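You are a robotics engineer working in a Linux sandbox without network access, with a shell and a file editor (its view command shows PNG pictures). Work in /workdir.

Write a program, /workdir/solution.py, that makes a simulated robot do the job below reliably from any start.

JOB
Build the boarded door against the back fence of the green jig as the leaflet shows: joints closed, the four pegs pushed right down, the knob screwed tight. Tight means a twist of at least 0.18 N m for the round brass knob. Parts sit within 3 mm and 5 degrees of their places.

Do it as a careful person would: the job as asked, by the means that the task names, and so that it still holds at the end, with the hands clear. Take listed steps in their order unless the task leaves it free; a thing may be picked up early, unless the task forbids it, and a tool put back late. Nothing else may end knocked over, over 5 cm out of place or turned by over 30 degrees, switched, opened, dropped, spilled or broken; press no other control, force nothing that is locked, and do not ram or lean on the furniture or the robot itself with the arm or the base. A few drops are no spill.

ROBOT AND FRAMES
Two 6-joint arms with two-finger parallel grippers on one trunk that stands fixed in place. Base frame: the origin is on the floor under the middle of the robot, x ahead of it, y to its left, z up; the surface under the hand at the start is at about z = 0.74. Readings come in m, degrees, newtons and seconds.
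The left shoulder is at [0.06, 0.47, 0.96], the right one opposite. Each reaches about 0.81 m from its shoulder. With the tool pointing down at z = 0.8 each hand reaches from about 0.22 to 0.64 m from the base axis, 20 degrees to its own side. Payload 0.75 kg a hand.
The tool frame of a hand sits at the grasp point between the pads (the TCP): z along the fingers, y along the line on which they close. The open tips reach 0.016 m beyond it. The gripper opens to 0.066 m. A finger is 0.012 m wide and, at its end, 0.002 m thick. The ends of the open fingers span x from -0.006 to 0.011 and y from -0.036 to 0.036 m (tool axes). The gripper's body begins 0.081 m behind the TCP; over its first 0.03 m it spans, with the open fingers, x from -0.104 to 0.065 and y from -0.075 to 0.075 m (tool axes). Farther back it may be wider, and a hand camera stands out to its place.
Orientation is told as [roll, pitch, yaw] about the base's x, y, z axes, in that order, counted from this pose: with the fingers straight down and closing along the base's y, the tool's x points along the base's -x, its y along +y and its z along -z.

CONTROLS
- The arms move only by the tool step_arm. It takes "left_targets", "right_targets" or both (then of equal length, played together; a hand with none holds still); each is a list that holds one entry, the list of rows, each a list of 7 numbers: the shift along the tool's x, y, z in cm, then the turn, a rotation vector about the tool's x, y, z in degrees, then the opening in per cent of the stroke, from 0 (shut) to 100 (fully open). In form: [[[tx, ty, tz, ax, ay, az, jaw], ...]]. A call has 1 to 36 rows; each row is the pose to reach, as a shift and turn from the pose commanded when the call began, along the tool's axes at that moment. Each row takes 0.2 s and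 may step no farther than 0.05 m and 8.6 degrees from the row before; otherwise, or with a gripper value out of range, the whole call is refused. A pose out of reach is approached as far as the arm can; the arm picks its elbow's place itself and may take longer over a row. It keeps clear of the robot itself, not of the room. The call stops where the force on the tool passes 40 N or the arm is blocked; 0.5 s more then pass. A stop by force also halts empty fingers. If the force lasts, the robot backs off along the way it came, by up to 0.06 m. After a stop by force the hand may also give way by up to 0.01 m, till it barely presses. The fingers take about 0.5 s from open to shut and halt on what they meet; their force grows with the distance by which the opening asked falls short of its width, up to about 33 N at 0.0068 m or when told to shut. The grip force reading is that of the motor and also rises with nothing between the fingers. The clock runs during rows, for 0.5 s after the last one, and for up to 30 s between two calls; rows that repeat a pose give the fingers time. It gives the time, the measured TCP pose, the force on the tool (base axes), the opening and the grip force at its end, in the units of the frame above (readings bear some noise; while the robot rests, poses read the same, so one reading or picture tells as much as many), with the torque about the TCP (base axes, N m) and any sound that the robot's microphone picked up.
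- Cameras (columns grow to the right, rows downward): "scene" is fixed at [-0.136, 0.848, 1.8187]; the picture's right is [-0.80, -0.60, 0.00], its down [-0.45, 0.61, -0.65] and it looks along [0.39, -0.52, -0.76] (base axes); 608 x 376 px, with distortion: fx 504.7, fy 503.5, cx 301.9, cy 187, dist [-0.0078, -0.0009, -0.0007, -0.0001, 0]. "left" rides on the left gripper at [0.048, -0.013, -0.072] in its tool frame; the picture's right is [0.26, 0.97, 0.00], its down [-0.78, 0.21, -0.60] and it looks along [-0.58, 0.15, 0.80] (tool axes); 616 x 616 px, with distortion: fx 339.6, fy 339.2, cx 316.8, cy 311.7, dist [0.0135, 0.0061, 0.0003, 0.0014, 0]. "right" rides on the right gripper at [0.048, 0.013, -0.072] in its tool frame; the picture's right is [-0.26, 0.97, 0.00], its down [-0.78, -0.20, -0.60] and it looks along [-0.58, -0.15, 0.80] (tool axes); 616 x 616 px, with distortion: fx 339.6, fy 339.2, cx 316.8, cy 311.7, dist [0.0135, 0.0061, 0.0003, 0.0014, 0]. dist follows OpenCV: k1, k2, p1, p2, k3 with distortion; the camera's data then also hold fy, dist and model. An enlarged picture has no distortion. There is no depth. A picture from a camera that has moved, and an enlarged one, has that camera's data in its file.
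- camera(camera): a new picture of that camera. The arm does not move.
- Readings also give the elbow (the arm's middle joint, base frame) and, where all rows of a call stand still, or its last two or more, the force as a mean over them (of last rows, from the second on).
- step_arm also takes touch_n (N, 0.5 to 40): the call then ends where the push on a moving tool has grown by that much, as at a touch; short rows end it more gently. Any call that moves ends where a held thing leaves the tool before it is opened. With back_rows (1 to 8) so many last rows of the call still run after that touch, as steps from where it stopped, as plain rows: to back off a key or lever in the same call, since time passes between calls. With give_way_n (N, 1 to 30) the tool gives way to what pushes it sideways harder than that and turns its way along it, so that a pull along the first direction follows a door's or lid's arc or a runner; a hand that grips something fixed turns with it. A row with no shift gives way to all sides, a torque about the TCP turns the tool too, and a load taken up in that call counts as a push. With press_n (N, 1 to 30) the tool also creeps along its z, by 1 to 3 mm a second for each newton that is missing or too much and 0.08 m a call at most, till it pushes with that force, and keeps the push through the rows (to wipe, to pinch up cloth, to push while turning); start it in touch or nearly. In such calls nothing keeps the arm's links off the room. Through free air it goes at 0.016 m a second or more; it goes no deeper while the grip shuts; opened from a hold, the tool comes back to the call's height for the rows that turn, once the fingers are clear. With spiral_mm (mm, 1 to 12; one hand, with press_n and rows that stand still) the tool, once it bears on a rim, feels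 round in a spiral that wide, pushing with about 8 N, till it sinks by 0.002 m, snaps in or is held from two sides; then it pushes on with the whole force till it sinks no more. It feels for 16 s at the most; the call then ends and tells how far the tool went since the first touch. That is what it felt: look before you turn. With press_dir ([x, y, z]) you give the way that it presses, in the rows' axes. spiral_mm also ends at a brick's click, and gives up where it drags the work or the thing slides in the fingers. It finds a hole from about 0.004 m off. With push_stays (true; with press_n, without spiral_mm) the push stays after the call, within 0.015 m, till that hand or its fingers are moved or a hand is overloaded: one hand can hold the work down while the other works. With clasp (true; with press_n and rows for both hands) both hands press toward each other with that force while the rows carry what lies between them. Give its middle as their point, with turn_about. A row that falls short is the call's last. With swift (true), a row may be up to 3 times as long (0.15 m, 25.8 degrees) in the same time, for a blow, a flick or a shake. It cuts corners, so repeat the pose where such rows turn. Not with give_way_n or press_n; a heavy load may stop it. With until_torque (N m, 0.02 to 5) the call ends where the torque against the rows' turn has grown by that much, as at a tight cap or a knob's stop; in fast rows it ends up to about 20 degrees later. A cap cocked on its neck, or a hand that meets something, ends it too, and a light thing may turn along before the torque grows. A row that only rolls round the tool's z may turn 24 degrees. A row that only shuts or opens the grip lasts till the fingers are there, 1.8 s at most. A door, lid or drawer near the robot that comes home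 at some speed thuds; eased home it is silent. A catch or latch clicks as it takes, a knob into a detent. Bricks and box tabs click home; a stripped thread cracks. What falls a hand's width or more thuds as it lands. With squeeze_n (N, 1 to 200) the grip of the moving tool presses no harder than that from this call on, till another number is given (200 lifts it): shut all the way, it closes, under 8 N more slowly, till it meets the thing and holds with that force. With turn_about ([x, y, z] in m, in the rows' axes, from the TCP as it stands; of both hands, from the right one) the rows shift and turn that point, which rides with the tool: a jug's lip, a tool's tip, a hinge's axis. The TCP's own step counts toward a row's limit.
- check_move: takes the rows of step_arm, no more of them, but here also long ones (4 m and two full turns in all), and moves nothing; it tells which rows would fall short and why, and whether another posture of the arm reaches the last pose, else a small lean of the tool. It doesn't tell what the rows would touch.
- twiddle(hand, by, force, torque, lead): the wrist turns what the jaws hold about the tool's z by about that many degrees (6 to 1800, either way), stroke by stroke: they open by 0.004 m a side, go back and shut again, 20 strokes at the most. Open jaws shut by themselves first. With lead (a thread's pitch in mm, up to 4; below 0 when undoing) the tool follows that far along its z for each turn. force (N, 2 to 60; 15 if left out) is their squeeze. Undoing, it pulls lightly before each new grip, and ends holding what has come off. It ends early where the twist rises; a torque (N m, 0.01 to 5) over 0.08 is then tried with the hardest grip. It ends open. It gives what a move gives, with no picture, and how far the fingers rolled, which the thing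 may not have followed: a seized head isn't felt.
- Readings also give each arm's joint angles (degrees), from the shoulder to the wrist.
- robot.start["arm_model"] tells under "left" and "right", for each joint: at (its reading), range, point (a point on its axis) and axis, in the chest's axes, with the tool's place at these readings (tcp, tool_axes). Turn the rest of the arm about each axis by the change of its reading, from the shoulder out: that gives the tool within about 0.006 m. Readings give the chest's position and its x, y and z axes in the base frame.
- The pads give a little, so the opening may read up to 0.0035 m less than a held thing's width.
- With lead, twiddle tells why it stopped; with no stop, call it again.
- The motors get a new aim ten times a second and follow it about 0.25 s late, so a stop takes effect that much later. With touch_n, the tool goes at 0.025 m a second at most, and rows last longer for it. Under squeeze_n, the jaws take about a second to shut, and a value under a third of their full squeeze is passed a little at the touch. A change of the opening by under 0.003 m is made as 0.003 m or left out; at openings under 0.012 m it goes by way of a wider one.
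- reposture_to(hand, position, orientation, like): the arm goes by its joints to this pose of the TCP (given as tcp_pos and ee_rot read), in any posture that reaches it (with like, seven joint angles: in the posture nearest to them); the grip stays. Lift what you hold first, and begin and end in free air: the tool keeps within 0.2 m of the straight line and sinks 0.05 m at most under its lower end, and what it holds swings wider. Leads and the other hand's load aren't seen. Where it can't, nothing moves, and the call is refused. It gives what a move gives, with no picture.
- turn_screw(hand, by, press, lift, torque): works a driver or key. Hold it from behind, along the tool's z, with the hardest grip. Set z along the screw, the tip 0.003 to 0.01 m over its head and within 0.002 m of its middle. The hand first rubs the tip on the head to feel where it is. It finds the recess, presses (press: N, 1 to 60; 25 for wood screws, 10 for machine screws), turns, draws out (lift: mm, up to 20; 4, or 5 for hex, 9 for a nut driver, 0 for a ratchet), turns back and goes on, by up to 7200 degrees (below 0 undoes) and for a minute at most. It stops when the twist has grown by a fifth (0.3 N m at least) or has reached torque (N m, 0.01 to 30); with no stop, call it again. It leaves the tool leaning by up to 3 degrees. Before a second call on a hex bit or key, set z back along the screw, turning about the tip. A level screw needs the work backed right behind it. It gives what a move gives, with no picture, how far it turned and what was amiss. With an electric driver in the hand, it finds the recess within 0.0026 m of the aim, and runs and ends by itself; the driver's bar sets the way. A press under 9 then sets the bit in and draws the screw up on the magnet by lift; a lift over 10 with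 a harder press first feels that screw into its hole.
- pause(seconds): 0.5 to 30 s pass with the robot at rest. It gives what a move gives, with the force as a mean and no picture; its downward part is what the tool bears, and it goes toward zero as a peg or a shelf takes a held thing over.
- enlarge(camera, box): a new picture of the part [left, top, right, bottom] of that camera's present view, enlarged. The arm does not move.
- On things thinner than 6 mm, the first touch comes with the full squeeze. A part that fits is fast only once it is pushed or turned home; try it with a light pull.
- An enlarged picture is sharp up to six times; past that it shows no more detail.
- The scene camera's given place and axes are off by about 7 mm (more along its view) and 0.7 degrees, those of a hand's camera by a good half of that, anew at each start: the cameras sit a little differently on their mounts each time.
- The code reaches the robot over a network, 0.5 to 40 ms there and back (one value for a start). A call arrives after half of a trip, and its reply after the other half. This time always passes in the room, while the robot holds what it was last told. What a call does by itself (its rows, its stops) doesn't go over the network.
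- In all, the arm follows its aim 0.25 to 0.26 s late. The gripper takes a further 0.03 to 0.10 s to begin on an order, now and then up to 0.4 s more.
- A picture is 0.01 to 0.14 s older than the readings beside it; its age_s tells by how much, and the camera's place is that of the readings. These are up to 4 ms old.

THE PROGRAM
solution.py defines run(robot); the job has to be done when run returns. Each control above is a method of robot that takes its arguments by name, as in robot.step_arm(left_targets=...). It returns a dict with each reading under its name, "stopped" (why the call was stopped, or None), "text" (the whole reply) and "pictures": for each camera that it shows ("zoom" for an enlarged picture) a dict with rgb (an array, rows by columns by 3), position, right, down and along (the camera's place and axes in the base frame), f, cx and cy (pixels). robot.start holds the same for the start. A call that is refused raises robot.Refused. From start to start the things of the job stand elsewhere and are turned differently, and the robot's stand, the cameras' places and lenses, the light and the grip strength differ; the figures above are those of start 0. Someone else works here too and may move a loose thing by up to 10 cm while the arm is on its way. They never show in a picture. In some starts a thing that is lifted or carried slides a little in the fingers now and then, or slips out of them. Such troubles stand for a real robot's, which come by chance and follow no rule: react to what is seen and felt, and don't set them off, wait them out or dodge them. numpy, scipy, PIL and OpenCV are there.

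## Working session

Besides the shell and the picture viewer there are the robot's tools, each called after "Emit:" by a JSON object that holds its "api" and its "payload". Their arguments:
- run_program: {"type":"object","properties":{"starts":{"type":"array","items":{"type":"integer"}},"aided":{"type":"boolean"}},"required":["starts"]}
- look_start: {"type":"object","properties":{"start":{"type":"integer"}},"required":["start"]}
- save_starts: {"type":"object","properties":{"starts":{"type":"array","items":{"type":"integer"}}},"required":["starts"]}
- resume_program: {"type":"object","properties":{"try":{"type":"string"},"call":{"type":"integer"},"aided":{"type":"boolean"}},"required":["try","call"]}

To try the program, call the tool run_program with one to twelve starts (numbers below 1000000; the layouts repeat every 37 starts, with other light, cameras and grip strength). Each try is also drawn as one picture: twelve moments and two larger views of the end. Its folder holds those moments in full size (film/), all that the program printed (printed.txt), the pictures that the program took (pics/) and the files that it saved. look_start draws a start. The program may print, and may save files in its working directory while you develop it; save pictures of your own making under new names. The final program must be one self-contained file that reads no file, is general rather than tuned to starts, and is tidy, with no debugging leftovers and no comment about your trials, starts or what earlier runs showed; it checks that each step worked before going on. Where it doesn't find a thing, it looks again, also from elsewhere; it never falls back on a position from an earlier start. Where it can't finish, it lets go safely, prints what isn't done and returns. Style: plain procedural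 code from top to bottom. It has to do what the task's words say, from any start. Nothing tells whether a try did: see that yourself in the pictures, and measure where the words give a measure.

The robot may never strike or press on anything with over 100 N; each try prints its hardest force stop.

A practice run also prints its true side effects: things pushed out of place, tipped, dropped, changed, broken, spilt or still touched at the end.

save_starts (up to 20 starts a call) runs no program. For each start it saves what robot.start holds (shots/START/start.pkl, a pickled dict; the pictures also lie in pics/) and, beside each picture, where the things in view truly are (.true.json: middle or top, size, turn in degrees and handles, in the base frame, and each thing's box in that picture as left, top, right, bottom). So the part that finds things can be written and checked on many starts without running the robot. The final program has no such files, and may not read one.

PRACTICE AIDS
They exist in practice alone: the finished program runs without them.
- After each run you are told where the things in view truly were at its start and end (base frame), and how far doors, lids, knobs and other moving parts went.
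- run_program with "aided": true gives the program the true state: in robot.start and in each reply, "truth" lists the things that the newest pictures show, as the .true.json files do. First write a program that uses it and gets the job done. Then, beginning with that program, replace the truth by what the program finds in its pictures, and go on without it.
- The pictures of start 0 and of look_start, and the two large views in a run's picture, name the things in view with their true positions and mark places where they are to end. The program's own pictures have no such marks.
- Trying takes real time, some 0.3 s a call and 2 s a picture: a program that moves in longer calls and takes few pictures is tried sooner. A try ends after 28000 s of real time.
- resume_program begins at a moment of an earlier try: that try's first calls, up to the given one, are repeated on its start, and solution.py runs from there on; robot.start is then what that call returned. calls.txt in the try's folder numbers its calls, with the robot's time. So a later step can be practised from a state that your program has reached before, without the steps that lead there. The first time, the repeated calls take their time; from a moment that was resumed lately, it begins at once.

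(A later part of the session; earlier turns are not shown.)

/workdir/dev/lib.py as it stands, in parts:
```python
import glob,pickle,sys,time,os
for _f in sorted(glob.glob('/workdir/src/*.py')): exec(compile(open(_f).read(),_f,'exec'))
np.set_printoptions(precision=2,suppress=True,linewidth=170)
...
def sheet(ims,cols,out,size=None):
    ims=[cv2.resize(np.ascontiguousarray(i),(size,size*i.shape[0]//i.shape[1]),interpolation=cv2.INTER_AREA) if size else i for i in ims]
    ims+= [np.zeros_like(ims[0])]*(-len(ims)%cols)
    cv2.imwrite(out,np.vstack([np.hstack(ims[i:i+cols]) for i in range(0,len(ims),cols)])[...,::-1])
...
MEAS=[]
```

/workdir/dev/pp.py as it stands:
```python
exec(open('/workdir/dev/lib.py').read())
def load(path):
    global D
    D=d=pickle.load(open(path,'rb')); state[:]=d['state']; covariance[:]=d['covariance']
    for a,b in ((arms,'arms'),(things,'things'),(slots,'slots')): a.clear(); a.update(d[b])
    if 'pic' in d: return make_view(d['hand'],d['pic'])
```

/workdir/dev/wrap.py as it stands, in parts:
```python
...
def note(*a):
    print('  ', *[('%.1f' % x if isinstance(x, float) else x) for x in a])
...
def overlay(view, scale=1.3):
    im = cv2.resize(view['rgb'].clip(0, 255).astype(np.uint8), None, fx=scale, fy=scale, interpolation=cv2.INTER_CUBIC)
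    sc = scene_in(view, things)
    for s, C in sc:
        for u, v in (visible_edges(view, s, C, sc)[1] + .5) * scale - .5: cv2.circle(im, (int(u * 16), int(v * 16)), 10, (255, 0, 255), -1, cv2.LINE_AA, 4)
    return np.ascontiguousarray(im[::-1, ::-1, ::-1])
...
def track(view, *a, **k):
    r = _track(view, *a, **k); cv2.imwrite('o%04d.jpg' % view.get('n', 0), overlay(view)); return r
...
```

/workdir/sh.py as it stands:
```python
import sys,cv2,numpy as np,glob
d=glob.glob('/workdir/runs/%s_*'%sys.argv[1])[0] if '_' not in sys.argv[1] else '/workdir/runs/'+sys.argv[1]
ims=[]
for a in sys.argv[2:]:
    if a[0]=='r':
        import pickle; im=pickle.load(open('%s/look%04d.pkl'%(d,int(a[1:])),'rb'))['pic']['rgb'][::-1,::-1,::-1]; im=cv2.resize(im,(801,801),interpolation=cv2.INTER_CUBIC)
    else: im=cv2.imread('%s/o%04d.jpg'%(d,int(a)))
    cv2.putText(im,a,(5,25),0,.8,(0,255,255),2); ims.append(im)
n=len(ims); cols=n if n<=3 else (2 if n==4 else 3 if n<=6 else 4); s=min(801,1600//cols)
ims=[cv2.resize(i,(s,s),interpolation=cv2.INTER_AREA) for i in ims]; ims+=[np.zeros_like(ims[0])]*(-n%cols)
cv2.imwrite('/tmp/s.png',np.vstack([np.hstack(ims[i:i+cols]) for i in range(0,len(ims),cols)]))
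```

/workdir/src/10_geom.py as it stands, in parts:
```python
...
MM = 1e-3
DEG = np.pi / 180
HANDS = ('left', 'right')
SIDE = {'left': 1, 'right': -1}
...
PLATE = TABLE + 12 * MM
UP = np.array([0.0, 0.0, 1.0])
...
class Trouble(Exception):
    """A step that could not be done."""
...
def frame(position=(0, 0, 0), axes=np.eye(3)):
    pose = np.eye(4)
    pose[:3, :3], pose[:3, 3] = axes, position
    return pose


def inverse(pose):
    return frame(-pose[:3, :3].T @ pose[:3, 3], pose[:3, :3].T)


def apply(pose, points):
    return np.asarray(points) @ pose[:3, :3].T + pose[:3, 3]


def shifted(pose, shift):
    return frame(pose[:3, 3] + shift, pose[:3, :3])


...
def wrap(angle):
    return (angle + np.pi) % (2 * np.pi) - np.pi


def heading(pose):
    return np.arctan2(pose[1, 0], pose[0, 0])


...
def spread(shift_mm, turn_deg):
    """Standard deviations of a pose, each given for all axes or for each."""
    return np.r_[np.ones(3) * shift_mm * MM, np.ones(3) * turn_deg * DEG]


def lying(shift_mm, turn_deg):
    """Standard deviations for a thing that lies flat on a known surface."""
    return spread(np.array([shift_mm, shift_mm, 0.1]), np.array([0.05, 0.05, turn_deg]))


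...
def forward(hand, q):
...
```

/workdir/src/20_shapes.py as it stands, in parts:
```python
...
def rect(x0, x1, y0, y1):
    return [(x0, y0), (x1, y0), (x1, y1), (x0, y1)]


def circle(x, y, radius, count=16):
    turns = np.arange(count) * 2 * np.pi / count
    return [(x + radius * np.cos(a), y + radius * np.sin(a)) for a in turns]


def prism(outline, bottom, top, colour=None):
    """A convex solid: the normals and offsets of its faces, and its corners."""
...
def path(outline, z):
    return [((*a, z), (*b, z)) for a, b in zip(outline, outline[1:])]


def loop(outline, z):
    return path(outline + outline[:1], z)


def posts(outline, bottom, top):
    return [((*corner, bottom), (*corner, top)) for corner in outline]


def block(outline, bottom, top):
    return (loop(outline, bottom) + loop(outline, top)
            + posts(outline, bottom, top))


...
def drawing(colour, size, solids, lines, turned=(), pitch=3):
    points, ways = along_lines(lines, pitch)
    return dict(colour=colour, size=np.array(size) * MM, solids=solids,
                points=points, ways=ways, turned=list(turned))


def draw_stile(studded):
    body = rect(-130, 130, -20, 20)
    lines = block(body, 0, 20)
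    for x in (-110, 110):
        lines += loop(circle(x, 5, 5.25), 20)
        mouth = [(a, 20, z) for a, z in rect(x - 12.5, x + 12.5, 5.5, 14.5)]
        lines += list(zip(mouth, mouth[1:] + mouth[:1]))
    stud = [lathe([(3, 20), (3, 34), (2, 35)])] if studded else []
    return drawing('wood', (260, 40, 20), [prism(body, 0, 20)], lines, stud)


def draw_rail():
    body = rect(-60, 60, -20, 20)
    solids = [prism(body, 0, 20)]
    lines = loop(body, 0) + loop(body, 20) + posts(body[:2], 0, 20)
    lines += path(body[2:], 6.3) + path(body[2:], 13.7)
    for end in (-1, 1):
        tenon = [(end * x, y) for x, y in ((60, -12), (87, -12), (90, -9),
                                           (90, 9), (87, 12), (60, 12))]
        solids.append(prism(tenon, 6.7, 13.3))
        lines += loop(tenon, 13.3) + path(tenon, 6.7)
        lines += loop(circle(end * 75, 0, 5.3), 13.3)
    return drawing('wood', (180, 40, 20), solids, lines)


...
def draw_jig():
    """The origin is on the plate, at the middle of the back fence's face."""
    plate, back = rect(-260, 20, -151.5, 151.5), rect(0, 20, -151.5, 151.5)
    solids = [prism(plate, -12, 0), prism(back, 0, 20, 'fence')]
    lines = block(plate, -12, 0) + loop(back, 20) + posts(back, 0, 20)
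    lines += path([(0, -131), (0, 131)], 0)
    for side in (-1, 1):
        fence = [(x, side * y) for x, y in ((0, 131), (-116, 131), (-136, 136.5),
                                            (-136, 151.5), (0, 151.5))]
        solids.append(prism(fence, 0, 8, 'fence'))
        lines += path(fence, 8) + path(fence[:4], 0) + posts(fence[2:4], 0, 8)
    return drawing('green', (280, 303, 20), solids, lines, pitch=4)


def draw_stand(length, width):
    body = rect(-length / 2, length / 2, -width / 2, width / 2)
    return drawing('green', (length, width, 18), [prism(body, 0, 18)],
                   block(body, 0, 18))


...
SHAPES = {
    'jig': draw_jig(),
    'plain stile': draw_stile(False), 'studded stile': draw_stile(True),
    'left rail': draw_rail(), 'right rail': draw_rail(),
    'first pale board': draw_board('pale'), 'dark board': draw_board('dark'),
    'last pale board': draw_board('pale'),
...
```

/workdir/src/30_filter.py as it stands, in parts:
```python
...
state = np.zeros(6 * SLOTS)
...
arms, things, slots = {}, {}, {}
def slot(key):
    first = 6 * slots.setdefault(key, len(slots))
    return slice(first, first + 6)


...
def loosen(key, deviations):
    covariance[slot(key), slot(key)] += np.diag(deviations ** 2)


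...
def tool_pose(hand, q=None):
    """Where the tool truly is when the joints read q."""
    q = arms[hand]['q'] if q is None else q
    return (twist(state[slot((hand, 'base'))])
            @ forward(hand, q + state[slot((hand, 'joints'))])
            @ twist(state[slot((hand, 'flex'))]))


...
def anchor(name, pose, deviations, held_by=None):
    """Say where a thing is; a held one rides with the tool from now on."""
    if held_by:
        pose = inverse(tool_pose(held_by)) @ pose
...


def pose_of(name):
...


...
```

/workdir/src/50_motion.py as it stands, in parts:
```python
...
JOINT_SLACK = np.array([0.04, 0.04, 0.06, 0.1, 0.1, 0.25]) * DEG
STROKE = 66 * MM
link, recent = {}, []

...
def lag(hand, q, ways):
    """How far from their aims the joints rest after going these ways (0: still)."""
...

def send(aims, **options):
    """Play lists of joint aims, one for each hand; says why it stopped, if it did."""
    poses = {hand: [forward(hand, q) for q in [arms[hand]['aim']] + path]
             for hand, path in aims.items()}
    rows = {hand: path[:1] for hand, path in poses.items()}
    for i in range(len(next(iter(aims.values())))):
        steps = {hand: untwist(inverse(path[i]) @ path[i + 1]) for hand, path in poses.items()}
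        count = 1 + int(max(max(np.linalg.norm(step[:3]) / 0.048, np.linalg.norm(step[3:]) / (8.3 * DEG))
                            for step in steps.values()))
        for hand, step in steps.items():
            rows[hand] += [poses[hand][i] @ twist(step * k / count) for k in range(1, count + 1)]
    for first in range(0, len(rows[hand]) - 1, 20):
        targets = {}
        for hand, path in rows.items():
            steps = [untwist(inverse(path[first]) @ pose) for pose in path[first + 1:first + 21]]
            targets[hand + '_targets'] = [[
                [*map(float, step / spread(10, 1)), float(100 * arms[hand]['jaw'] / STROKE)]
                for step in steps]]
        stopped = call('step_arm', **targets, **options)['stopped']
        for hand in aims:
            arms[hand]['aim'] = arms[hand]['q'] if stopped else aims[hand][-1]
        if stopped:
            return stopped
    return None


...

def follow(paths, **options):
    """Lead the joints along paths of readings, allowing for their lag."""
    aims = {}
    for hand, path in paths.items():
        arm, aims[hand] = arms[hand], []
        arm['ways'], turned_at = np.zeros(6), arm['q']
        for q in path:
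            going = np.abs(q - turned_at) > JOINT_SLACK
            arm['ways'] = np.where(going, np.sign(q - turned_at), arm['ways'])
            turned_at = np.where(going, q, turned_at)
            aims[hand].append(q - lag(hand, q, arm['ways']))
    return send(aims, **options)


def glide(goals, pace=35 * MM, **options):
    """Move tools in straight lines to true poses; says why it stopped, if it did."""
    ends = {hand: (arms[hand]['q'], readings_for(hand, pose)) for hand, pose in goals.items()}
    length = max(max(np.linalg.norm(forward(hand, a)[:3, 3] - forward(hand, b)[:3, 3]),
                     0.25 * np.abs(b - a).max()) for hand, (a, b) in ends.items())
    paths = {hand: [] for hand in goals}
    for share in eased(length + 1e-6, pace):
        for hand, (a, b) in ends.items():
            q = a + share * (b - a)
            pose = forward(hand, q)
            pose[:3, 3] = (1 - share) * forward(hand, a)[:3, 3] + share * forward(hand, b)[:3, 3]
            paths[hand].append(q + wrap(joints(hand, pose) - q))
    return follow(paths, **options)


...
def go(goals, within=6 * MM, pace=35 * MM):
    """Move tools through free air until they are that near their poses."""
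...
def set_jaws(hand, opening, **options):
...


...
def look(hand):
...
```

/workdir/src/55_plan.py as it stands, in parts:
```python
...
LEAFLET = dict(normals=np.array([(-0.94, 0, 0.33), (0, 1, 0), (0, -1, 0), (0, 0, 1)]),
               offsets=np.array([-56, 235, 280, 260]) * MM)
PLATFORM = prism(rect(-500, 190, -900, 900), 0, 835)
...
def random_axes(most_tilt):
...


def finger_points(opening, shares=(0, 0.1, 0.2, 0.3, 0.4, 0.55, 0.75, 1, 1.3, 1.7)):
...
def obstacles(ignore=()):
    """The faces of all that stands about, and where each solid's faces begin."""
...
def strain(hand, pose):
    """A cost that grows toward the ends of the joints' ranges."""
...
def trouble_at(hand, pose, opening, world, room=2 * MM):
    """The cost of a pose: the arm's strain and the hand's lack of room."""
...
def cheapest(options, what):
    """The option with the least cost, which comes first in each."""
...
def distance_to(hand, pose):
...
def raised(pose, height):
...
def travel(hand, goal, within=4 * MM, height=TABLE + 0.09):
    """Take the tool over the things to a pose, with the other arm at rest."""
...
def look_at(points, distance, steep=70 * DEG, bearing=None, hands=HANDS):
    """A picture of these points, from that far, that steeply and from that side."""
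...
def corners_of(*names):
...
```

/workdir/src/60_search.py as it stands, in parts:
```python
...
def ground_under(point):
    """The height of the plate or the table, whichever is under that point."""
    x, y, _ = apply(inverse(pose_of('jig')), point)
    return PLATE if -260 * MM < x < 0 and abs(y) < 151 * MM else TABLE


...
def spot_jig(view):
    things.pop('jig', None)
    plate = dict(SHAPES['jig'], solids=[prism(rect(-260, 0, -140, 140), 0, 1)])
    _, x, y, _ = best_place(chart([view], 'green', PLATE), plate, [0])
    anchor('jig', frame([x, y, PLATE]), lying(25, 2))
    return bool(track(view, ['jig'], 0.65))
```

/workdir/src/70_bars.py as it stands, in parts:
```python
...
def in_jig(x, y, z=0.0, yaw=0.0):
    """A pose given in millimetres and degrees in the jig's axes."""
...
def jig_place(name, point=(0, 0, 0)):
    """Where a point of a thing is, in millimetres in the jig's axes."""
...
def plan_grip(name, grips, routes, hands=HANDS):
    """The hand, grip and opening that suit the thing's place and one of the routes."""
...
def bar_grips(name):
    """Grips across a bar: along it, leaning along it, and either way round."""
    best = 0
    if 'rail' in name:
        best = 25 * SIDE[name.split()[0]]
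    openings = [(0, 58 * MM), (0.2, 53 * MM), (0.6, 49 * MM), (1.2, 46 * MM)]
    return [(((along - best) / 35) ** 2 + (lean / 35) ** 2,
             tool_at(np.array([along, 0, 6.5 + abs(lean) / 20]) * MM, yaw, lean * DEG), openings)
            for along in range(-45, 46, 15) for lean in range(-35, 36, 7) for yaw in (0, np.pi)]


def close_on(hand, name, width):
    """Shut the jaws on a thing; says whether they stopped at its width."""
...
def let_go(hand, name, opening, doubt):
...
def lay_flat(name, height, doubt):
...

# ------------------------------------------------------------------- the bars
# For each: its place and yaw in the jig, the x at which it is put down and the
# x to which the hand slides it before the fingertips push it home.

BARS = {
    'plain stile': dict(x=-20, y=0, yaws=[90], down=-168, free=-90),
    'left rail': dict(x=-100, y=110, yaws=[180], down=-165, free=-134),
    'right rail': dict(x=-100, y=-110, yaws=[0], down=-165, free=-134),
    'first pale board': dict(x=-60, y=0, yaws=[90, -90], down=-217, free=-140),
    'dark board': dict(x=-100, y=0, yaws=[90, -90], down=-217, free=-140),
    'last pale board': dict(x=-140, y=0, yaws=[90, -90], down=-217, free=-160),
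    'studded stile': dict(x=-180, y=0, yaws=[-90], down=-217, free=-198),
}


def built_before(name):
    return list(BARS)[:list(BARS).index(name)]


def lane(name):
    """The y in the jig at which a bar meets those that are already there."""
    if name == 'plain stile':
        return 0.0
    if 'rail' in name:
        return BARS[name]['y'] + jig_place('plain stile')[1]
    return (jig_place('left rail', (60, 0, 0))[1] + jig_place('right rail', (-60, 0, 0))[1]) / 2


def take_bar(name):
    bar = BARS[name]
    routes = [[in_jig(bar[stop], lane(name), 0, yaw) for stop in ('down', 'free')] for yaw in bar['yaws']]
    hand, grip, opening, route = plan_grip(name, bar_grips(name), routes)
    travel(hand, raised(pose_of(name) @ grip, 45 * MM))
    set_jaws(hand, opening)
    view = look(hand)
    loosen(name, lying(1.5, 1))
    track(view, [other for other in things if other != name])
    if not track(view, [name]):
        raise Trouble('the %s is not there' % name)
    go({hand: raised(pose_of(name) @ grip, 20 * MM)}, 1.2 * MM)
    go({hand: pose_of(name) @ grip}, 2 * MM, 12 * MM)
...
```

View /tmp/s.png

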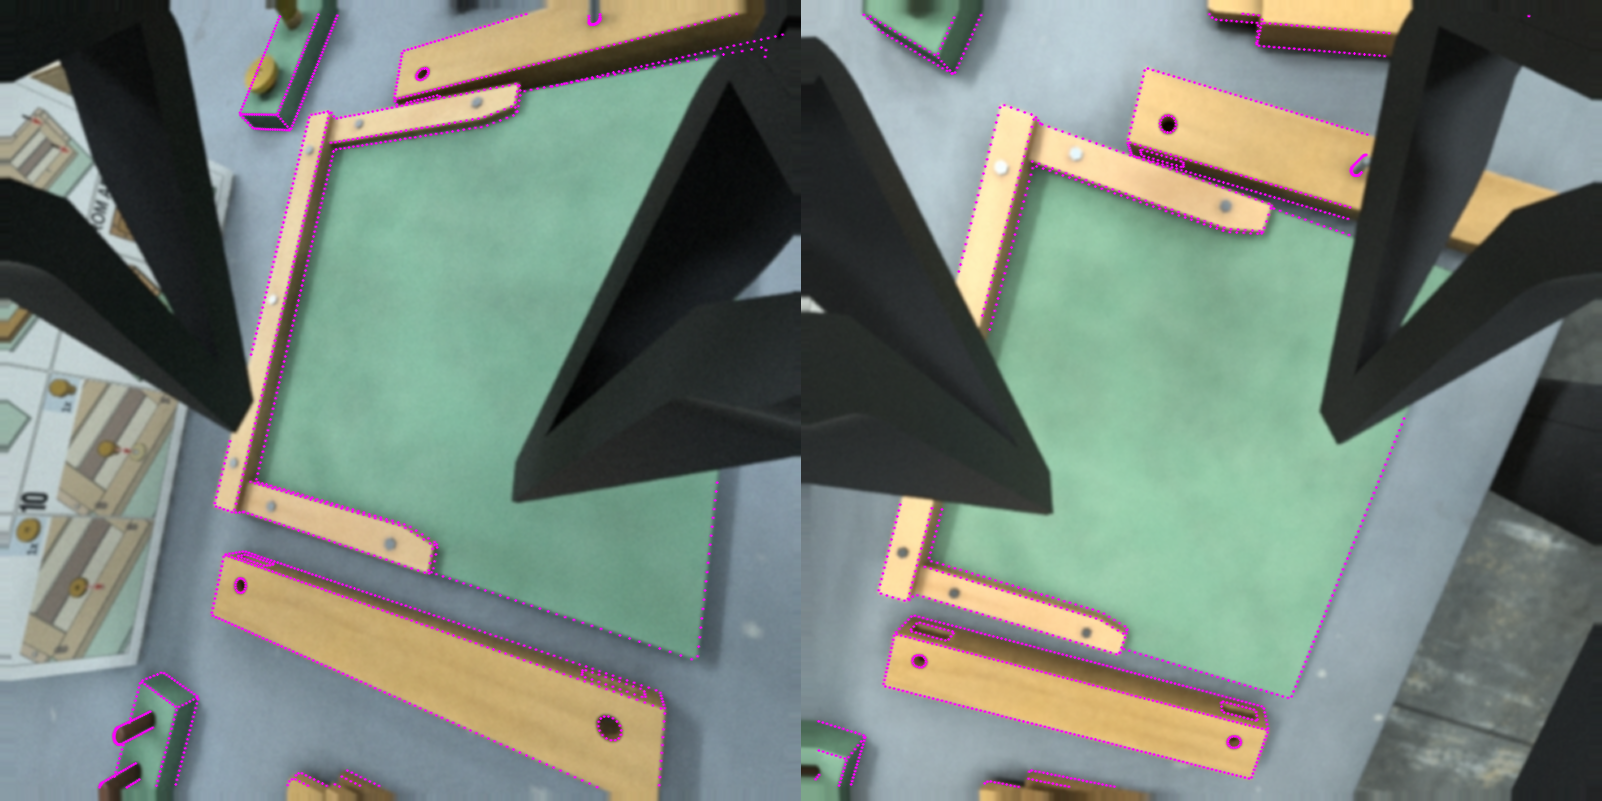

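```bash
cd /workdir; export OMP_NUM_THREADS=1; cat > dev/k2.py <<'EOF'
exec(open('/workdir/dev/lib.py').read())
def jac(h,q):
    T=forward(h,q); J=np.zeros((6,6))
    for i in range(6):
        d=np.zeros(6); d[i]=1e-6; T2=forward(h,q+d); J[:3,i]=(T2[:3,3]-T[:3,3])/1e-6; J[3:,i]=Rotation.from_matrix(T2[:3,:3]@T[:3,:3].T).as_rotvec()/1e-6
    return J
def sends(d):
    f=open(glob.glob('/workdir/runs/%s*/sends.pkl'%d)[0],'rb'); L=[]
    try:
        while 1: L.append(pickle.load(f))
    except EOFError: return L
if __name__=='__main__':
  for e in sends(sys.argv[1]):
    tau=jac(e['hand'],e['q']).T@np.r_[e['F'],e['M']]
    if np.linalg.norm(e['F'])>5: print(e['n'],(e['aim']-e['q'])/DEG,-tau)
EOF
python3 dev/k2.py 010
```

```text
76 [ 0.05 -2.26 -0.19  0.22 -0.35  0.09] [ 0.39 -0.43  1.71  0.03  1.41 -0.01]
77 [ 0.33 -0.5  -1.03  0.2  -0.13 -0.02] [ 0.02 -0.52 -2.52  0.03 -1.82 -0.01]
78 [ 0.73 -0.26 -1.3   0.43 -1.24  0.02] [ 0.18  0.25 -4.57  0.17 -3.73  0.09]
79 [ 0.49 -0.61 -0.86  0.35 -0.57 -0.19] [ 0.56  0.99 -0.73  0.15 -1.03  0.02]
80 [ 0.77 -0.24 -1.51  0.33 -0.54  0.14] [ 1.8   0.46 -3.01  0.52 -2.65  0.06]
81 [ 0.94 -0.14 -1.52  0.36 -1.52  0.34] [ 1.74  1.44 -3.96  0.43 -3.88  0.03]
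82 [ 1.21 -0.09 -1.51  0.38 -2.69  0.69] [ 1.97  4.44 -2.77  0.56 -4.28  0.12]
83 [ 1.71  0.4  -2.47  0.49 -2.27  0.29] [1.03 2.07 2.2  0.34 1.15 0.  ]
84 [-0.66 -1.27  0.93  0.25 -1.17 -0.24] [-0.51  0.14  2.45 -0.17  1.82 -0.02]
87 [-0.06 -0.83  0.23  0.37 -0.53 -0.26] [ 0.31 -0.59  1.21 -0.03  1.03  0.02]
88 [-0.15 -0.64 -0.01  0.17 -0.2  -0.04] [-0.03 -0.14  1.72 -0.13  1.16  0.05]
93 [ 0.04  0.94 -0.55 -0.46 -0.25  0.36] [-0.05 -0.42 -1.78 -0.01 -1.2   0.01]
99 [-0.36  1.06 -0.45 -0.07 -0.43 -0.14] [-0.42  0.78 -1.67 -0.12 -1.47 -0.01]
100 [-0.71  1.29  0.29 -0.09 -0.8  -0.13] [-0.47  6.36  2.9  -0.29 -0.24 -0.08]
101 [-0.74  1.53  0.28  0.03 -1.01 -0.14] [-0.44  6.65  2.93 -0.27 -0.35 -0.08]
102 [-0.57  2.    0.22 -0.22 -1.39  0.06] [-0.52  6.91  1.11 -0.13 -1.73  0.03]
103 [-0.07  2.56  0.02 -0.17 -1.57 -0.03] [ 0.48  8.82  0.92  0.07 -2.5  -0.05]
104 [-0.62  2.95 -0.67 -0.1  -2.13  0.02] [-0.06 10.03 -0.35  0.02 -3.94  0.01]
105 [-0.17  2.93 -0.67  0.05 -2.08 -0.22] [-0.15  9.81 -0.89 -0.07 -4.17 -0.02]
106 [ 0.32  2.94 -0.68  0.03 -2.07 -0.12] [ 1.33 10.21 -0.29  0.42 -3.98 -0.03]
107 [ 1.32  2.95 -0.7   0.02 -2.07 -0.01] [ 2.17  9.71 -1.47  0.61 -4.54 -0.07]
108 [ 2.19  2.98 -0.76  0.37 -2.    0.03] [ 3.59  9.72 -1.49  1.02 -4.56 -0.06]
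```

```bash
cd /workdir; python3 - <<'EOF'
def sub(p,a,b):
    p='/workdir/src/'+p; s=open(p).read(); assert a in s,(p,a); open(p,'w').write(s.replace(a,b))
s=open('/workdir/src/20_shapes.py').read()
i=s.index("    plate, back = rect(-260"); j=s.index("def draw_stand")
s=s[:i]+'''    plate, back = rect(-265, 19.5, -152, 152), rect(0, 19.5, -152, 152)
    solids = [prism(plate, -12, 0), prism(back, 0, 14.6, 'fence')]
    lines = block(plate, -12, 0) + loop(back, 14.6) + posts(back, 0, 14.6)
    lines += path([(0, -131), (0, 131)], 0)
    for side in (-1, 1):
        fence = [(x, side * y) for x, y in ((0, 130.8), (-120, 130.8), (-140.3, 136.2),
                                            (-140.3, 151.5), (0, 151.5))]
        solids.append(prism(fence, 0, 7.7, 'fence'))
        lines += path(fence, 7.7) + path(fence[:4], 0) + posts(fence[2:4], 0, 7.7)
    return drawing('green', (285, 304, 15), solids, lines, pitch=4)


'''+s[j:]
s=s.replace("circle(x, 5, 5.25)","circle(x, 5, 4.9)").replace("circle(end * 75, 0, 5.3)","circle(end * 75, 0, 5)").replace("x - 12.5, x + 12.5","x - 13, x + 13")
open('/workdir/src/20_shapes.py','w').write(s)
sub('60_search.py','-260 * MM < x','-265 * MM < x'); sub('60_search.py','rect(-260, 0','rect(-265, 0')
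sub('55_plan.py','[-56, 235','[-52, 235')
sub('50_motion.py','''STROKE = 66 * MM
''','''STIFFNESS = np.array([72, 200, 200, 60, 100, 12])
STROKE = 66 * MM
''')
sub('50_motion.py','''def send(aims''','''def bend(hand, q, force):
    """How far the joints give under that force at the tool."""
    moves = [forward(hand, q + step)[:3, 3] - forward(hand, q)[:3, 3] for step in 1e-6 * np.eye(6)]
    return np.dot(moves, force) / 1e-6 / STIFFNESS


def send(aims''')
sub('50_motion.py','''def follow(paths, **options):
    """Lead the joints along paths of readings, allowing for their lag."""''','''def follow(paths, force, **options):
    """Lead the joints along paths of readings, allowing for their lag and a load."""''')
sub('50_motion.py','''        for q in path:
            going''','''        for i, q in enumerate(path):
            going''')
sub('50_motion.py','''aims[hand].append(q - lag(hand, q, arm['ways']))''','''aims[hand].append(q - lag(hand, q, arm['ways'])
                              + bend(hand, q, force) * min(1, (i + 1) / min(3, len(path))))''')
sub('50_motion.py','def glide(goals, pace=35 * MM, **options):','def glide(goals, pace=35 * MM, force=np.zeros(3), **options):')
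sub('50_motion.py','return follow(paths, **options)','return follow(paths, force, **options)')
s=open('/workdir/src/70_bars.py').read()
i=s.index("# ------------------------------------------------------------------- the bars")
s=s[:i].replace("best = 25 * SIDE","best = 48 * SIDE").replace('''    best = 0
    if 'rail' in name:
        best = 48 * SIDE[name.split()[0]]
''','''    best = 48 * SIDE[name.split()[0]] if 'rail' in name else 0
''').replace("for along in range(-45, 46, 15)","for along in ([best] if best else range(-45, 46, 15))\n           ")+'''# ------------------------------------------------------------------- the bars
# For each: its place and yaw in the jig, the x from which it comes in, the x at
# which it is set down to enter its joint, and how far the hand can slide it.

BARS = {
    'plain stile': dict(x=-20, y=0, yaws=[90], start=-172, down=-105, held=-37),
    'left rail': dict(x=-100, y=110, yaws=[180], start=-165, down=-133, held=-100),
    'right rail': dict(x=-100, y=-110, yaws=[0], start=-165, down=-133, held=-100),
    'first pale board': dict(x=-60, y=0, yaws=[90, -90], start=-216, down=-184, held=-77),
    'dark board': dict(x=-100, y=0, yaws=[90, -90], start=-216, down=-184, held=-117),
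    'last pale board': dict(x=-140, y=0, yaws=[90, -90], start=-216, down=-184, held=-157),
    'studded stile': dict(x=-180, y=0, yaws=[-90], start=-222, down=-213, held=-196),
}
AHEAD = np.array([1.0, 0.0, 0.0])


def built_before(name):
    return list(BARS)[:list(BARS).index(name)]


def lane(name):
    """The y in the jig at which a bar meets those that are already there."""
    if name == 'plain stile':
        return 0.0
    if 'rail' in name:
        return BARS[name]['y'] + jig_place('plain stile')[1]
    return (jig_place('left rail', (60, 0, 0))[1] + jig_place('right rail', (-60, 0, 0))[1]) / 2


def take_bar(name):
    bar = BARS[name]
    routes = [[in_jig(x, lane(name), 0, yaw) for x in (bar['start'], bar['down'] + 17)]
              for yaw in bar['yaws']]
    hand, grip, opening, route = plan_grip(name, bar_grips(name), routes)
    travel(hand, raised(pose_of(name) @ grip, 45 * MM))
    set_jaws(hand, opening)
    view = look(hand)
    loosen(name, lying(1.5, 1))
    track(view, [other for other in things if other != name])
    if not track(view, [name]):
        raise Trouble('the %s is not there' % name)
    go({hand: raised(pose_of(name) @ grip, 20 * MM)}, 1.2 * MM)
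    go({hand: pose_of(name) @ grip}, 2 * MM, 12 * MM)
    if not close_on(hand, name, 40 * MM):
        raise Trouble('missed the ' + name)
    return hand, bar['yaws'][route]


def holding_at(hand, name, place):
    """The tool's pose that brings a held thing to that place."""
    return place @ inverse(pose_of(name)) @ tool_pose(hand)


def slide_bar(hand, name, yaw, bias=0):
    bar, fixed = BARS[name], ['jig'] + built_before(name)

    def at(x, aside=0.0, z=-1.5):
        return holding_at(hand, name, in_jig(x, lane(name) + aside, z, yaw))

    travel(hand, at(bar['start'], z=12), 2 * MM)
    view = look(hand)
    track(view, fixed)
    track(view, [name])
    go({hand: at(bar['start'], z=4)}, 1.2 * MM)
    glide({hand: at(bar['down'], bias, z=3)}, 8 * MM)
    glide({hand: at(bar['down'], bias, z=-2)}, 3 * MM)
    track(look(hand), fixed + [name])
    note('down', jig_place(name) - [0, lane(name), 0])
    for aside in (0, 2, -2, 4, -4):
        glide({hand: at(bar['down'] + 12, bias + aside)}, 3 * MM, AHEAD)
        note('enter', aside, jig_place(name) - [0, lane(name), 0], arms[hand]['force'])
        if jig_place(name)[0] > bar['down'] + 8:
            break
    else:
        raise Trouble('the %s does not go in' % name)
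    deepest = max([x for x in np.arange(bar['held'], bar['down'], -5) if strain(hand, at(x)) < 1.2]
                  + [bar['down'] + 17])
    glide({hand: at(deepest)}, 6 * MM, 1.5 * AHEAD)
    note('slid', deepest, jig_place(name) - [0, lane(name), 0], arms[hand]['force'])
    if 'rail' in name:
        glide({hand: at(jig_place(name)[0] + 2)}, 1 * MM, 10 * AHEAD)
        note('squeezed', jig_place(name) - [0, lane(name), 0], arms[hand]['force'])
        glide({hand: at(jig_place(name)[0], np.sign(bar['y']) * 2)}, 1 * MM)
    let_go(hand, name, 47 * MM, lying(1.5, 1))
    lay_flat(name, PLATE, lying(1.5, 1))
    go({hand: raised(tool_pose(hand), 35 * MM)}, 1)


def push(name, start, end, top, squeeze):
    """Push a bar with shut fingertips at a point of its near face, in jig millimetres."""
    world, options = obstacles([name]), []
    points = finger_points(0, np.linspace(0, 0.8, 17))
    for hand in HANDS:
        for _ in range(300):
            axes = random_axes(42 * DEG)
            tips = points @ axes.T
            lift = 5 * MM - tips[:, 2].min()
            low = tips[tips[:, 2] + lift < top * MM]
            nose = low[low[:, 0] > low[:, 0].max() - MM].mean(0) * [1, 1, 0]
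            poses = [frame(in_jig(x, start[1])[:3, 3] + lift * UP - nose, axes)
                     for x in (start[0] - 8, end)]
            cost = trouble_at(hand, poses[0], 0, world) + strain(hand, poses[1])
            cost += 2 * axes[0, 1] ** 2 + ((axes[0, 2] - 0.3) / 0.4) ** 2
            cost += 2 * axes[1, 2] ** 2 + 0.3 * distance_to(hand, poses[0])
            options.append((cost, hand, *poses))
    hand, behind, home = cheapest(options, 'push the ' + name)
    travel(hand, raised(behind, 25 * MM))
    set_jaws(hand, 0)
    go({hand: behind}, 2 * MM, 12 * MM)
    glide({hand: shifted(home, 1.5 * MM * AHEAD)}, 6 * MM, AHEAD)
    short = home[0, 3] - tool_pose(hand)[0, 3]
    note('push', hand, (tool_pose(hand)[:3, 3] - home[:3, 3]) / MM, arms[hand]['force'])
    if squeeze and short < 6 * MM:
        glide({hand: shifted(home, (3 * MM - short) * AHEAD)}, MM, squeeze * AHEAD)
        note('squeeze', hand, (tool_pose(hand)[:3, 3] - home[:3, 3]) / MM, arms[hand]['force'])
        short = home[0, 3] - tool_pose(hand)[0, 3]
    go({hand: shifted(tool_pose(hand), -8 * MM * AHEAD)}, 1)
    go({hand: raised(tool_pose(hand), 30 * MM)}, 1)
    return short / MM


def push_bar(name):
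    bar = BARS[name]
    x, y, _ = jig_place(name)
    if 'rail' not in name:
        short = push(name, (x - 20, y), bar['x'] - 20, SHAPES[name]['size'][2] / MM, 12)
        yaw = min(bar['yaws'], key=lambda yaw: abs(wrap(heading(pose_of(name)) - yaw * DEG)))
        anchor(name, in_jig(bar['x'] - max(0, short), lane(name), 0, yaw), lying(2, 1))
    for other in built_before(name):
        loosen(other, lying(1, 0.5))
    view = look_at(corners_of(name, *built_before(name)), 0.26)
    track(view, ['jig'] + built_before(name) + [name])


'''
open('/workdir/src/70_bars.py','w').write(s)
EOF
./mk x2
```

```text
(no output)
```

Emit:
{"api": "run_program", "payload": {"starts": [0], "aided": true}}

```text
start 0: the program crashed; ended at 181 s after 91 calls; force stops 0; side effects: bd rail1 is still touched; picture: runs/011_start0/film.png
truly, at the start (base frame, m): plain stile middle [0.47, 0.273, 0.75], turned 2.0 degrees; studded stile middle [0.416, -0.109, 0.758], turned 3.0 degrees; door rail middle [0.427, 0.367, 0.75], turned -85.0 degrees; door rail middle [0.439, -0.198, 0.75], turned -76.0 degrees; pale door board middle [0.45, 0.437, 0.748], turned -2.0 degrees; dark door board middle [0.456, 0.523, 0.748], turned 10.0 degrees; pale door board middle [0.461, -0.344, 0.748], turned 129.0 degrees; walnut peg middle [0.635, 0.482, 0.764], turned -92.0 degrees; walnut peg middle [0.634, 0.448, 0.764], turned -92.0 degrees; walnut peg middle [0.633, 0.414, 0.764], turned -92.0 degrees; walnut peg middle [0.632, 0.38, 0.764], turned -92.0 degrees; brass knob rose middle [0.677, -0.125, 0.768], turned -101.0 degrees; round brass knob middle [0.665, -0.183, 0.781], turned -101.0 degrees; knob block middle [0.671, -0.154, 0.755], turned -101.0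 degrees
truly, at the end (base frame, m): plain stile middle [0.575, 0.074, 0.762], turned -90.0 degrees; studded stile middle [0.416, -0.109, 0.758], turned 3.0 degrees; door rail middle [0.47, 0.182, 0.762], turned -89.0 degrees; door rail middle [0.439, -0.198, 0.75], turned -76.0 degrees; pale door board middle [0.45, 0.437, 0.748], turned -2.0 degrees; dark door board middle [0.456, 0.523, 0.748], turned 10.0 degrees; pale door board middle [0.461, -0.344, 0.748], turned 129.0 degrees; walnut peg middle [0.635, 0.482, 0.764], turned -92.0 degrees; walnut peg middle [0.634, 0.448, 0.764], turned -92.0 degrees; walnut peg middle [0.633, 0.414, 0.764], turned -92.0 degrees; walnut peg middle [0.632, 0.38, 0.764], turned -92.0 degrees; brass knob rose middle [0.677, -0.125, 0.768], turned -101.0 degrees; round brass knob middle [0.665, -0.183, 0.781], turned -101.0 degrees; peg block middle [0.634, 0.431, 0.749], turned -92.0 degrees; short lattice strip middle [0.465, -0.614, 0.758], turned 0.0 degrees; short lattice strip middle [0.465, -0.648, 0.758], turned 0.0 degrees
[survey c32 t71]
   down [-105.8   -3.1   -0.2]
   enter 0 [-94.1  -3.1   0. ] [-8.8  4.5  1.2]
   slid -57 [-57.7  -3.1   0.2] [-11.2   6.5   3. ]
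[plain stile slid c55 t117]
   push left [-1.5  0.1 -3. ] [-9.7  5.9  2.1]
   squeeze left [-1.3 -0.1 -1.9] [-14.   -0.5  -0.7]
   ps(-19.4,0.1,90.0)
[plain stile c69 t147]
   down [-133.3   -0.5    0.6]
   enter 0 [-129.7   -1.2   -0.6] [-16.4   9.   10.5]
   enter 2 [-129.7   -1.4   -0.6] [-13.7   5.    9.2]
   enter -2 [-129.8   -1.6   -0.9] [-12.8   5.1  11.6]
   enter 4 [-129.8   -1.8   -0.3] [-2.2 -4.7  1.8]
   enter -4 [-125.2   -3.3   -0.5] [-10.5   7.    8.3]
Traceback (most recent call last):
  File "solution.py", line 1396, in run
    slide_bar(hand, name, yaw); checkpoint(name + ' slid')
    ~~~~~~~~~^^^^^^^^^^^^^^^^^
  File "solution.py", line 1245, in slide_bar
    raise Trouble('the %s does not go in' % name)
<run_path>.Trouble: the left rail does not go in
```

```bash
cd /workdir; awk '{n=substr($1,2)+0; if(n>=44) print}' runs/011_start0/trace.txt | cut -c1-120 | grep -v " 830\. "; python3 sh.py 011 $(ls runs/011_start0/o*.jpg | sed 's/.*o0*\([0-9]*\).jpg/\1/' | awk '$1>44' | sed -n '2p;$p')
```

```text
c46 t102 glide left [423.   77.1 786.9] miss [-0.3  1.2 -1. ] 0.3 F [-1.  -0.9  1. ] o 39.4
c47 t102   v47 j:0.89 /1
c47 t102   v47 ps:0.85 /0
c48 t104 glide left [422.8  77.6 778.6] miss [-0.4  0.2 -0.9] 0.4 F [-0.5 -0.7  1.8] o 39.4
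c49 t107 glide left [489.8  77.7 777.7] miss [-3.3 -2.4 -0.8] 0.5 F [-8.   6.3 -0.2] o 39.4
c50 t109 glide left [489.8  77.7 772.7] miss [-0.8 -2.4  1.8] 0.5 F [-6.   3.1  3.2] o 39.4
c51 t109   v51 j:0.70 ps:0.66 /2
c52 t111 glide left [501.8  78.1 773.2] miss [-1.1 -3.   1.5] 0.4 F [-8.8  4.5  1.2] o 39.4
c53 t115 glide left [537.8  78.1 773.2] miss [-0.8 -2.9  1.7] 0.5 F [-11.2   6.5   3. ] o 39.4
c55 t117 glide left [541.8  81.3 808.9] miss [ 0.6 -0.9  2.9] 0.3 F [-1.3  0.8 -2.5] o 47.3
c58 t125 glide left [496.1  74.3 797.3] miss [ 1.3 -0.2  1.6] 0.3 F [ 0.1 -0.7  2. ] o 47.3
c60 t128 glide left [496.1  74.3 772.3] miss [-0.   0.5  0.3] 0.2 F [-0.4  2.8  3.2] o 0.0
c61 t131 glide left [543.3  74.3 772.3] miss [-3.   0.1 -3. ] 0.5 F [-9.7  5.9  2.1] o 0.0
c62 t133 glide left [543.3  74.3 772.3] miss [-2.8 -0.1 -1.9] 0.4 F [-14.   -0.5  -0.7] o 0.0
c63 t134 glide left [532.5  74.2 770.4] miss [-0.4 -0.6  0.8] 0.3 F [ 7.7 -7.  -2.7] o 0.0
c64 t136 glide left [532.1  73.5 801.2] miss [ 0.6 -1.   0.8] 0.6 F [ 2.4 -2.2 -4.1] o 0.0
c67 t146 glide left [544.4  26.7 916.7] miss [-0.3 -0.8 -1.5] 0.2 F [ 1.2 -1.   0.8] o 0.0
c69 t147   v69 j:0.90 ps:0.69 /2
c71 t153 glide left [385.  363.6 807.2] miss [0.4 0.6 1.3] 0.1 F [ 0.3 -1.5  1.9] o 65.8
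c73 t154   v73 fpb:0.74 db:0.76 p1:1.00 p2:1.00 p3:1.00 p4:0.97 pb:0.82 /21
c73 t154   v73 lr:0.83 /3
c74 t156 glide left [383.7 362.7 782.3] miss [-0.1 -0.4 -0.4] 0.3 F [ 0.5 -0.3  2.5] o 57.7
c75 t158 glide left [383.7 362.7 762.3] miss [0.6 0.2 0.1] 0.2 F [ 1.3 -0.5  1.8] o 57.7
c80 t167 glide left [387.9 185.3 785.8] miss [-0.   0.5 -0.5] 0.1 F [0.6 0.5 0.4] o 39.1
c81 t167   v81 j:0.84 ps:0.69 /3
c81 t167   v81 lr:0.75 /0
c82 t168 glide left [387.7 185.2 777.4] miss [2.  1.1 1.2] 0.5 F [-0.1  0.   3.8] o 39.1
c83 t170 glide left [387.7 185.2 777.4] miss [ 0.3 -0.2 -0.3] 0.4 F [-4.4  5.2  1. ] o 39.1
c84 t172 glide left [419.7 185.3 776.4] miss [-0.6 -0.3 -0.9] 0.4 F [-5.2  4.   1.4] o 39.1
c85 t173 glide left [419.7 185.3 771.4] miss [-0.2 -0.4  2.6] 0.1 F [ 0.5 -0.1  6. ] o 39.1
c86 t173   v86 j:0.80 ps:0.68 lr:0.49 /3
c86 t173   v86 j:0.80 ps:0.67 /2
c87 t175 glide left [431.7 185.4 771.9] miss [-8.2 -1.3  1.8] 1.3 F [-16.4   9.   10.5] o 39.1
c88 t176 glide left [431.7 187.4 771.9] miss [-8.2 -3.4  1.8] 1.4 F [-13.7   5.    9.2] o 39.1
c89 t178 glide left [431.7 183.4 771.9] miss [-8.1  0.3  1.8] 1.7 F [-12.8   5.1  11.6] o 39.1
c90 t179 glide left [431.7 189.4 771.9] miss [-8.4 -5.7  1.9] 1.1 F [-2.2 -4.7  1.8] o 39.1
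c91 t181 glide left [431.7 181.4 771.9] miss [-3.9  0.2  1.6] 1.1 F [-10.5   7.    8.3] o 39.1
```

View /tmp/s.png

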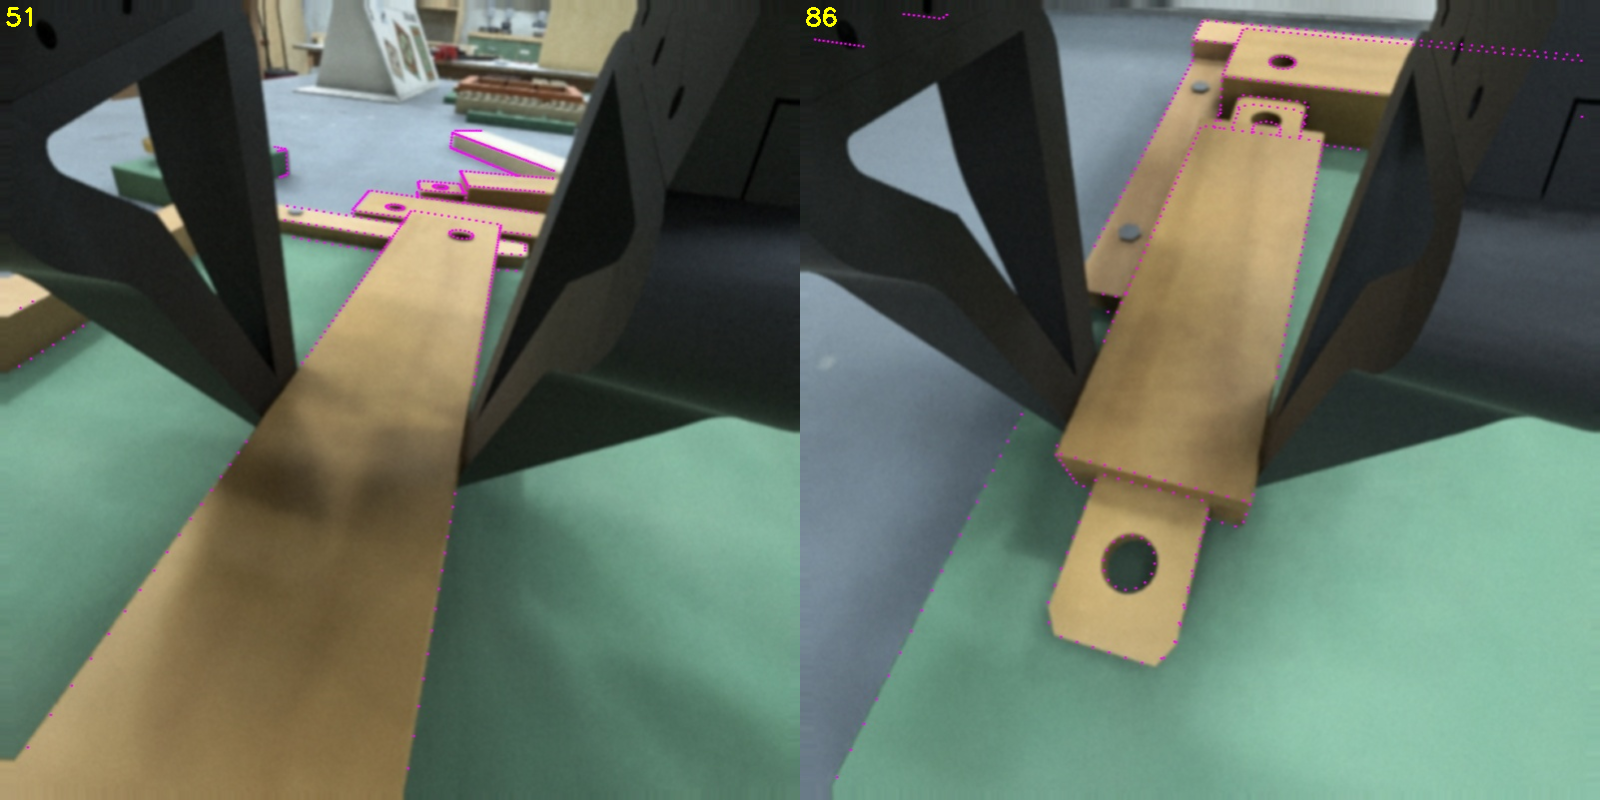

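```bash
cd /workdir; export OMP_NUM_THREADS=1; cat > dev/t8.py <<'EOF'
exec(open('/workdir/dev/pp.py').read())
for r,n,name in (('011',47,'plain stile'),('011',51,'plain stile'),('011',81,'left rail'),('011',86,'left rail')):
    p='runs/%s_start0/look%04d.pkl'%(r,n); v=load(p); t=[x for x in D['seen'] if x['name'][-4:]==name[-4:] and abs(x['centre'][2]-.765)<.02 and x['centre'][2]>.76]
    print(n,'truth',[(x['centre'],x['yaw'],x['tilt']) for x in t],'prior',apply(pose_of(name),[0,0,.01])*1e3)
    for i in range(3):
        v=load(p); MEAS.clear(); track(v,['jig']); a=apply(pose_of(name),[0,0,.01])*1e3; track(v,[name]); print('  ',a,apply(pose_of(name),[0,0,.01])*1e3,pose_of(name)[2,:2]/DEG,state[slot(name)]/spread(1,1),MEAS)
v=load('runs/011_start0/look0047.pkl'); a=overlay(v,scale=3)[250:1000,500:1400]; track(v,['jig']); track(v,['plain stile']); sheet([a,overlay(v,scale=3)[250:1000,500:1400]],2,'/tmp/s.png',800)
EOF
python3 dev/t8.py
```

```text
47 truth [([0.423, 0.078, 0.774], -90.0, 0)] prior [422.64  75.59 772.71]
   [421.99  75.5  773.12] [422.29  75.02 773.36] [ 0.36 -0.3 ] [-0.43 -0.35  0.24 -0.26 -0.25  0.02] ['j:0.89 /1', 'ps:0.85 /0']
   [422.01  75.52 773.13] [422.32  75.03 773.37] [ 0.36 -0.29] [-0.45 -0.35  0.24 -0.25 -0.25  0.02] ['j:0.89 /1', 'ps:0.85 /0']
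   [422.01  75.53 773.14] [422.32  75.03 773.37] [ 0.36 -0.29] [-0.45 -0.35  0.24 -0.25 -0.25  0.02] ['j:0.89 /1', 'ps:0.85 /0']
51 truth [([0.49, 0.076, 0.762], -90.0, 0)] prior [489.47  72.72 761.46]
   [489.25  72.68 761.64] [489.23  72.28 761.61] [-0.22 -0.17] [-0.83 -0.33  0.21 -0.21 -0.32  0.01] ['j:0.70 /0', 'ps:0.67 /1']
   [489.25  72.68 761.64] [489.23  72.28 761.61] [-0.22 -0.17] [-0.83 -0.33  0.21 -0.21 -0.32  0.01] ['j:0.70 /0', 'ps:0.67 /1']
   [489.25  72.69 761.64] [489.24  72.29 761.62] [-0.22 -0.16] [-0.83 -0.33  0.21 -0.21 -0.32  0.01] ['j:0.68 /0', 'ps:0.67 /1']
81 truth [([0.432, 0.187, 0.773], -90.0, 0)] prior [430.9  186.26 772.9 ]
   [431.47 187.09 772.91] [431.59 187.26 773.37] [-0.06  0.  ] [-0.12 -0.19  0.45 -0.05  0.02 -0.11] ['j:0.83 /2', 'lr:0.75 /0']
   [431.47 187.09 772.91] [431.59 187.26 773.36] [-0.06  0.  ] [-0.12 -0.19  0.45 -0.05  0.02 -0.11] ['j:0.83 /2', 'lr:0.75 /0']
   [431.47 187.09 772.91] [431.59 187.26 773.37] [-0.06  0.  ] [-0.12 -0.19  0.45 -0.05  0.02 -0.11] ['j:0.83 /2', 'lr:0.75 /0']
86 truth [([0.462, 0.185, 0.763], -90.0, 1)] prior [461.57 185.09 762.32]
   [461.53 185.29 762.34] [461.53 185.29 762.34] [ 0.1  -0.04] [-0.12 -0.18  0.45 -0.05  0.01 -0.11] ['j:0.79 /1', 'lr:0.49 /2']
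   [461.53 185.29 762.34] [461.53 185.29 762.34] [ 0.1  -0.04] [-0.12 -0.18  0.45 -0.05  0.01 -0.11] ['j:0.79 /1', 'lr:0.49 /2']
   [461.53 185.29 762.34] [461.53 185.29 762.34] [ 0.1  -0.04] [-0.12 -0.18  0.45 -0.05  0.01 -0.11] ['j:0.79 /1', 'lr:0.49 /2']
```

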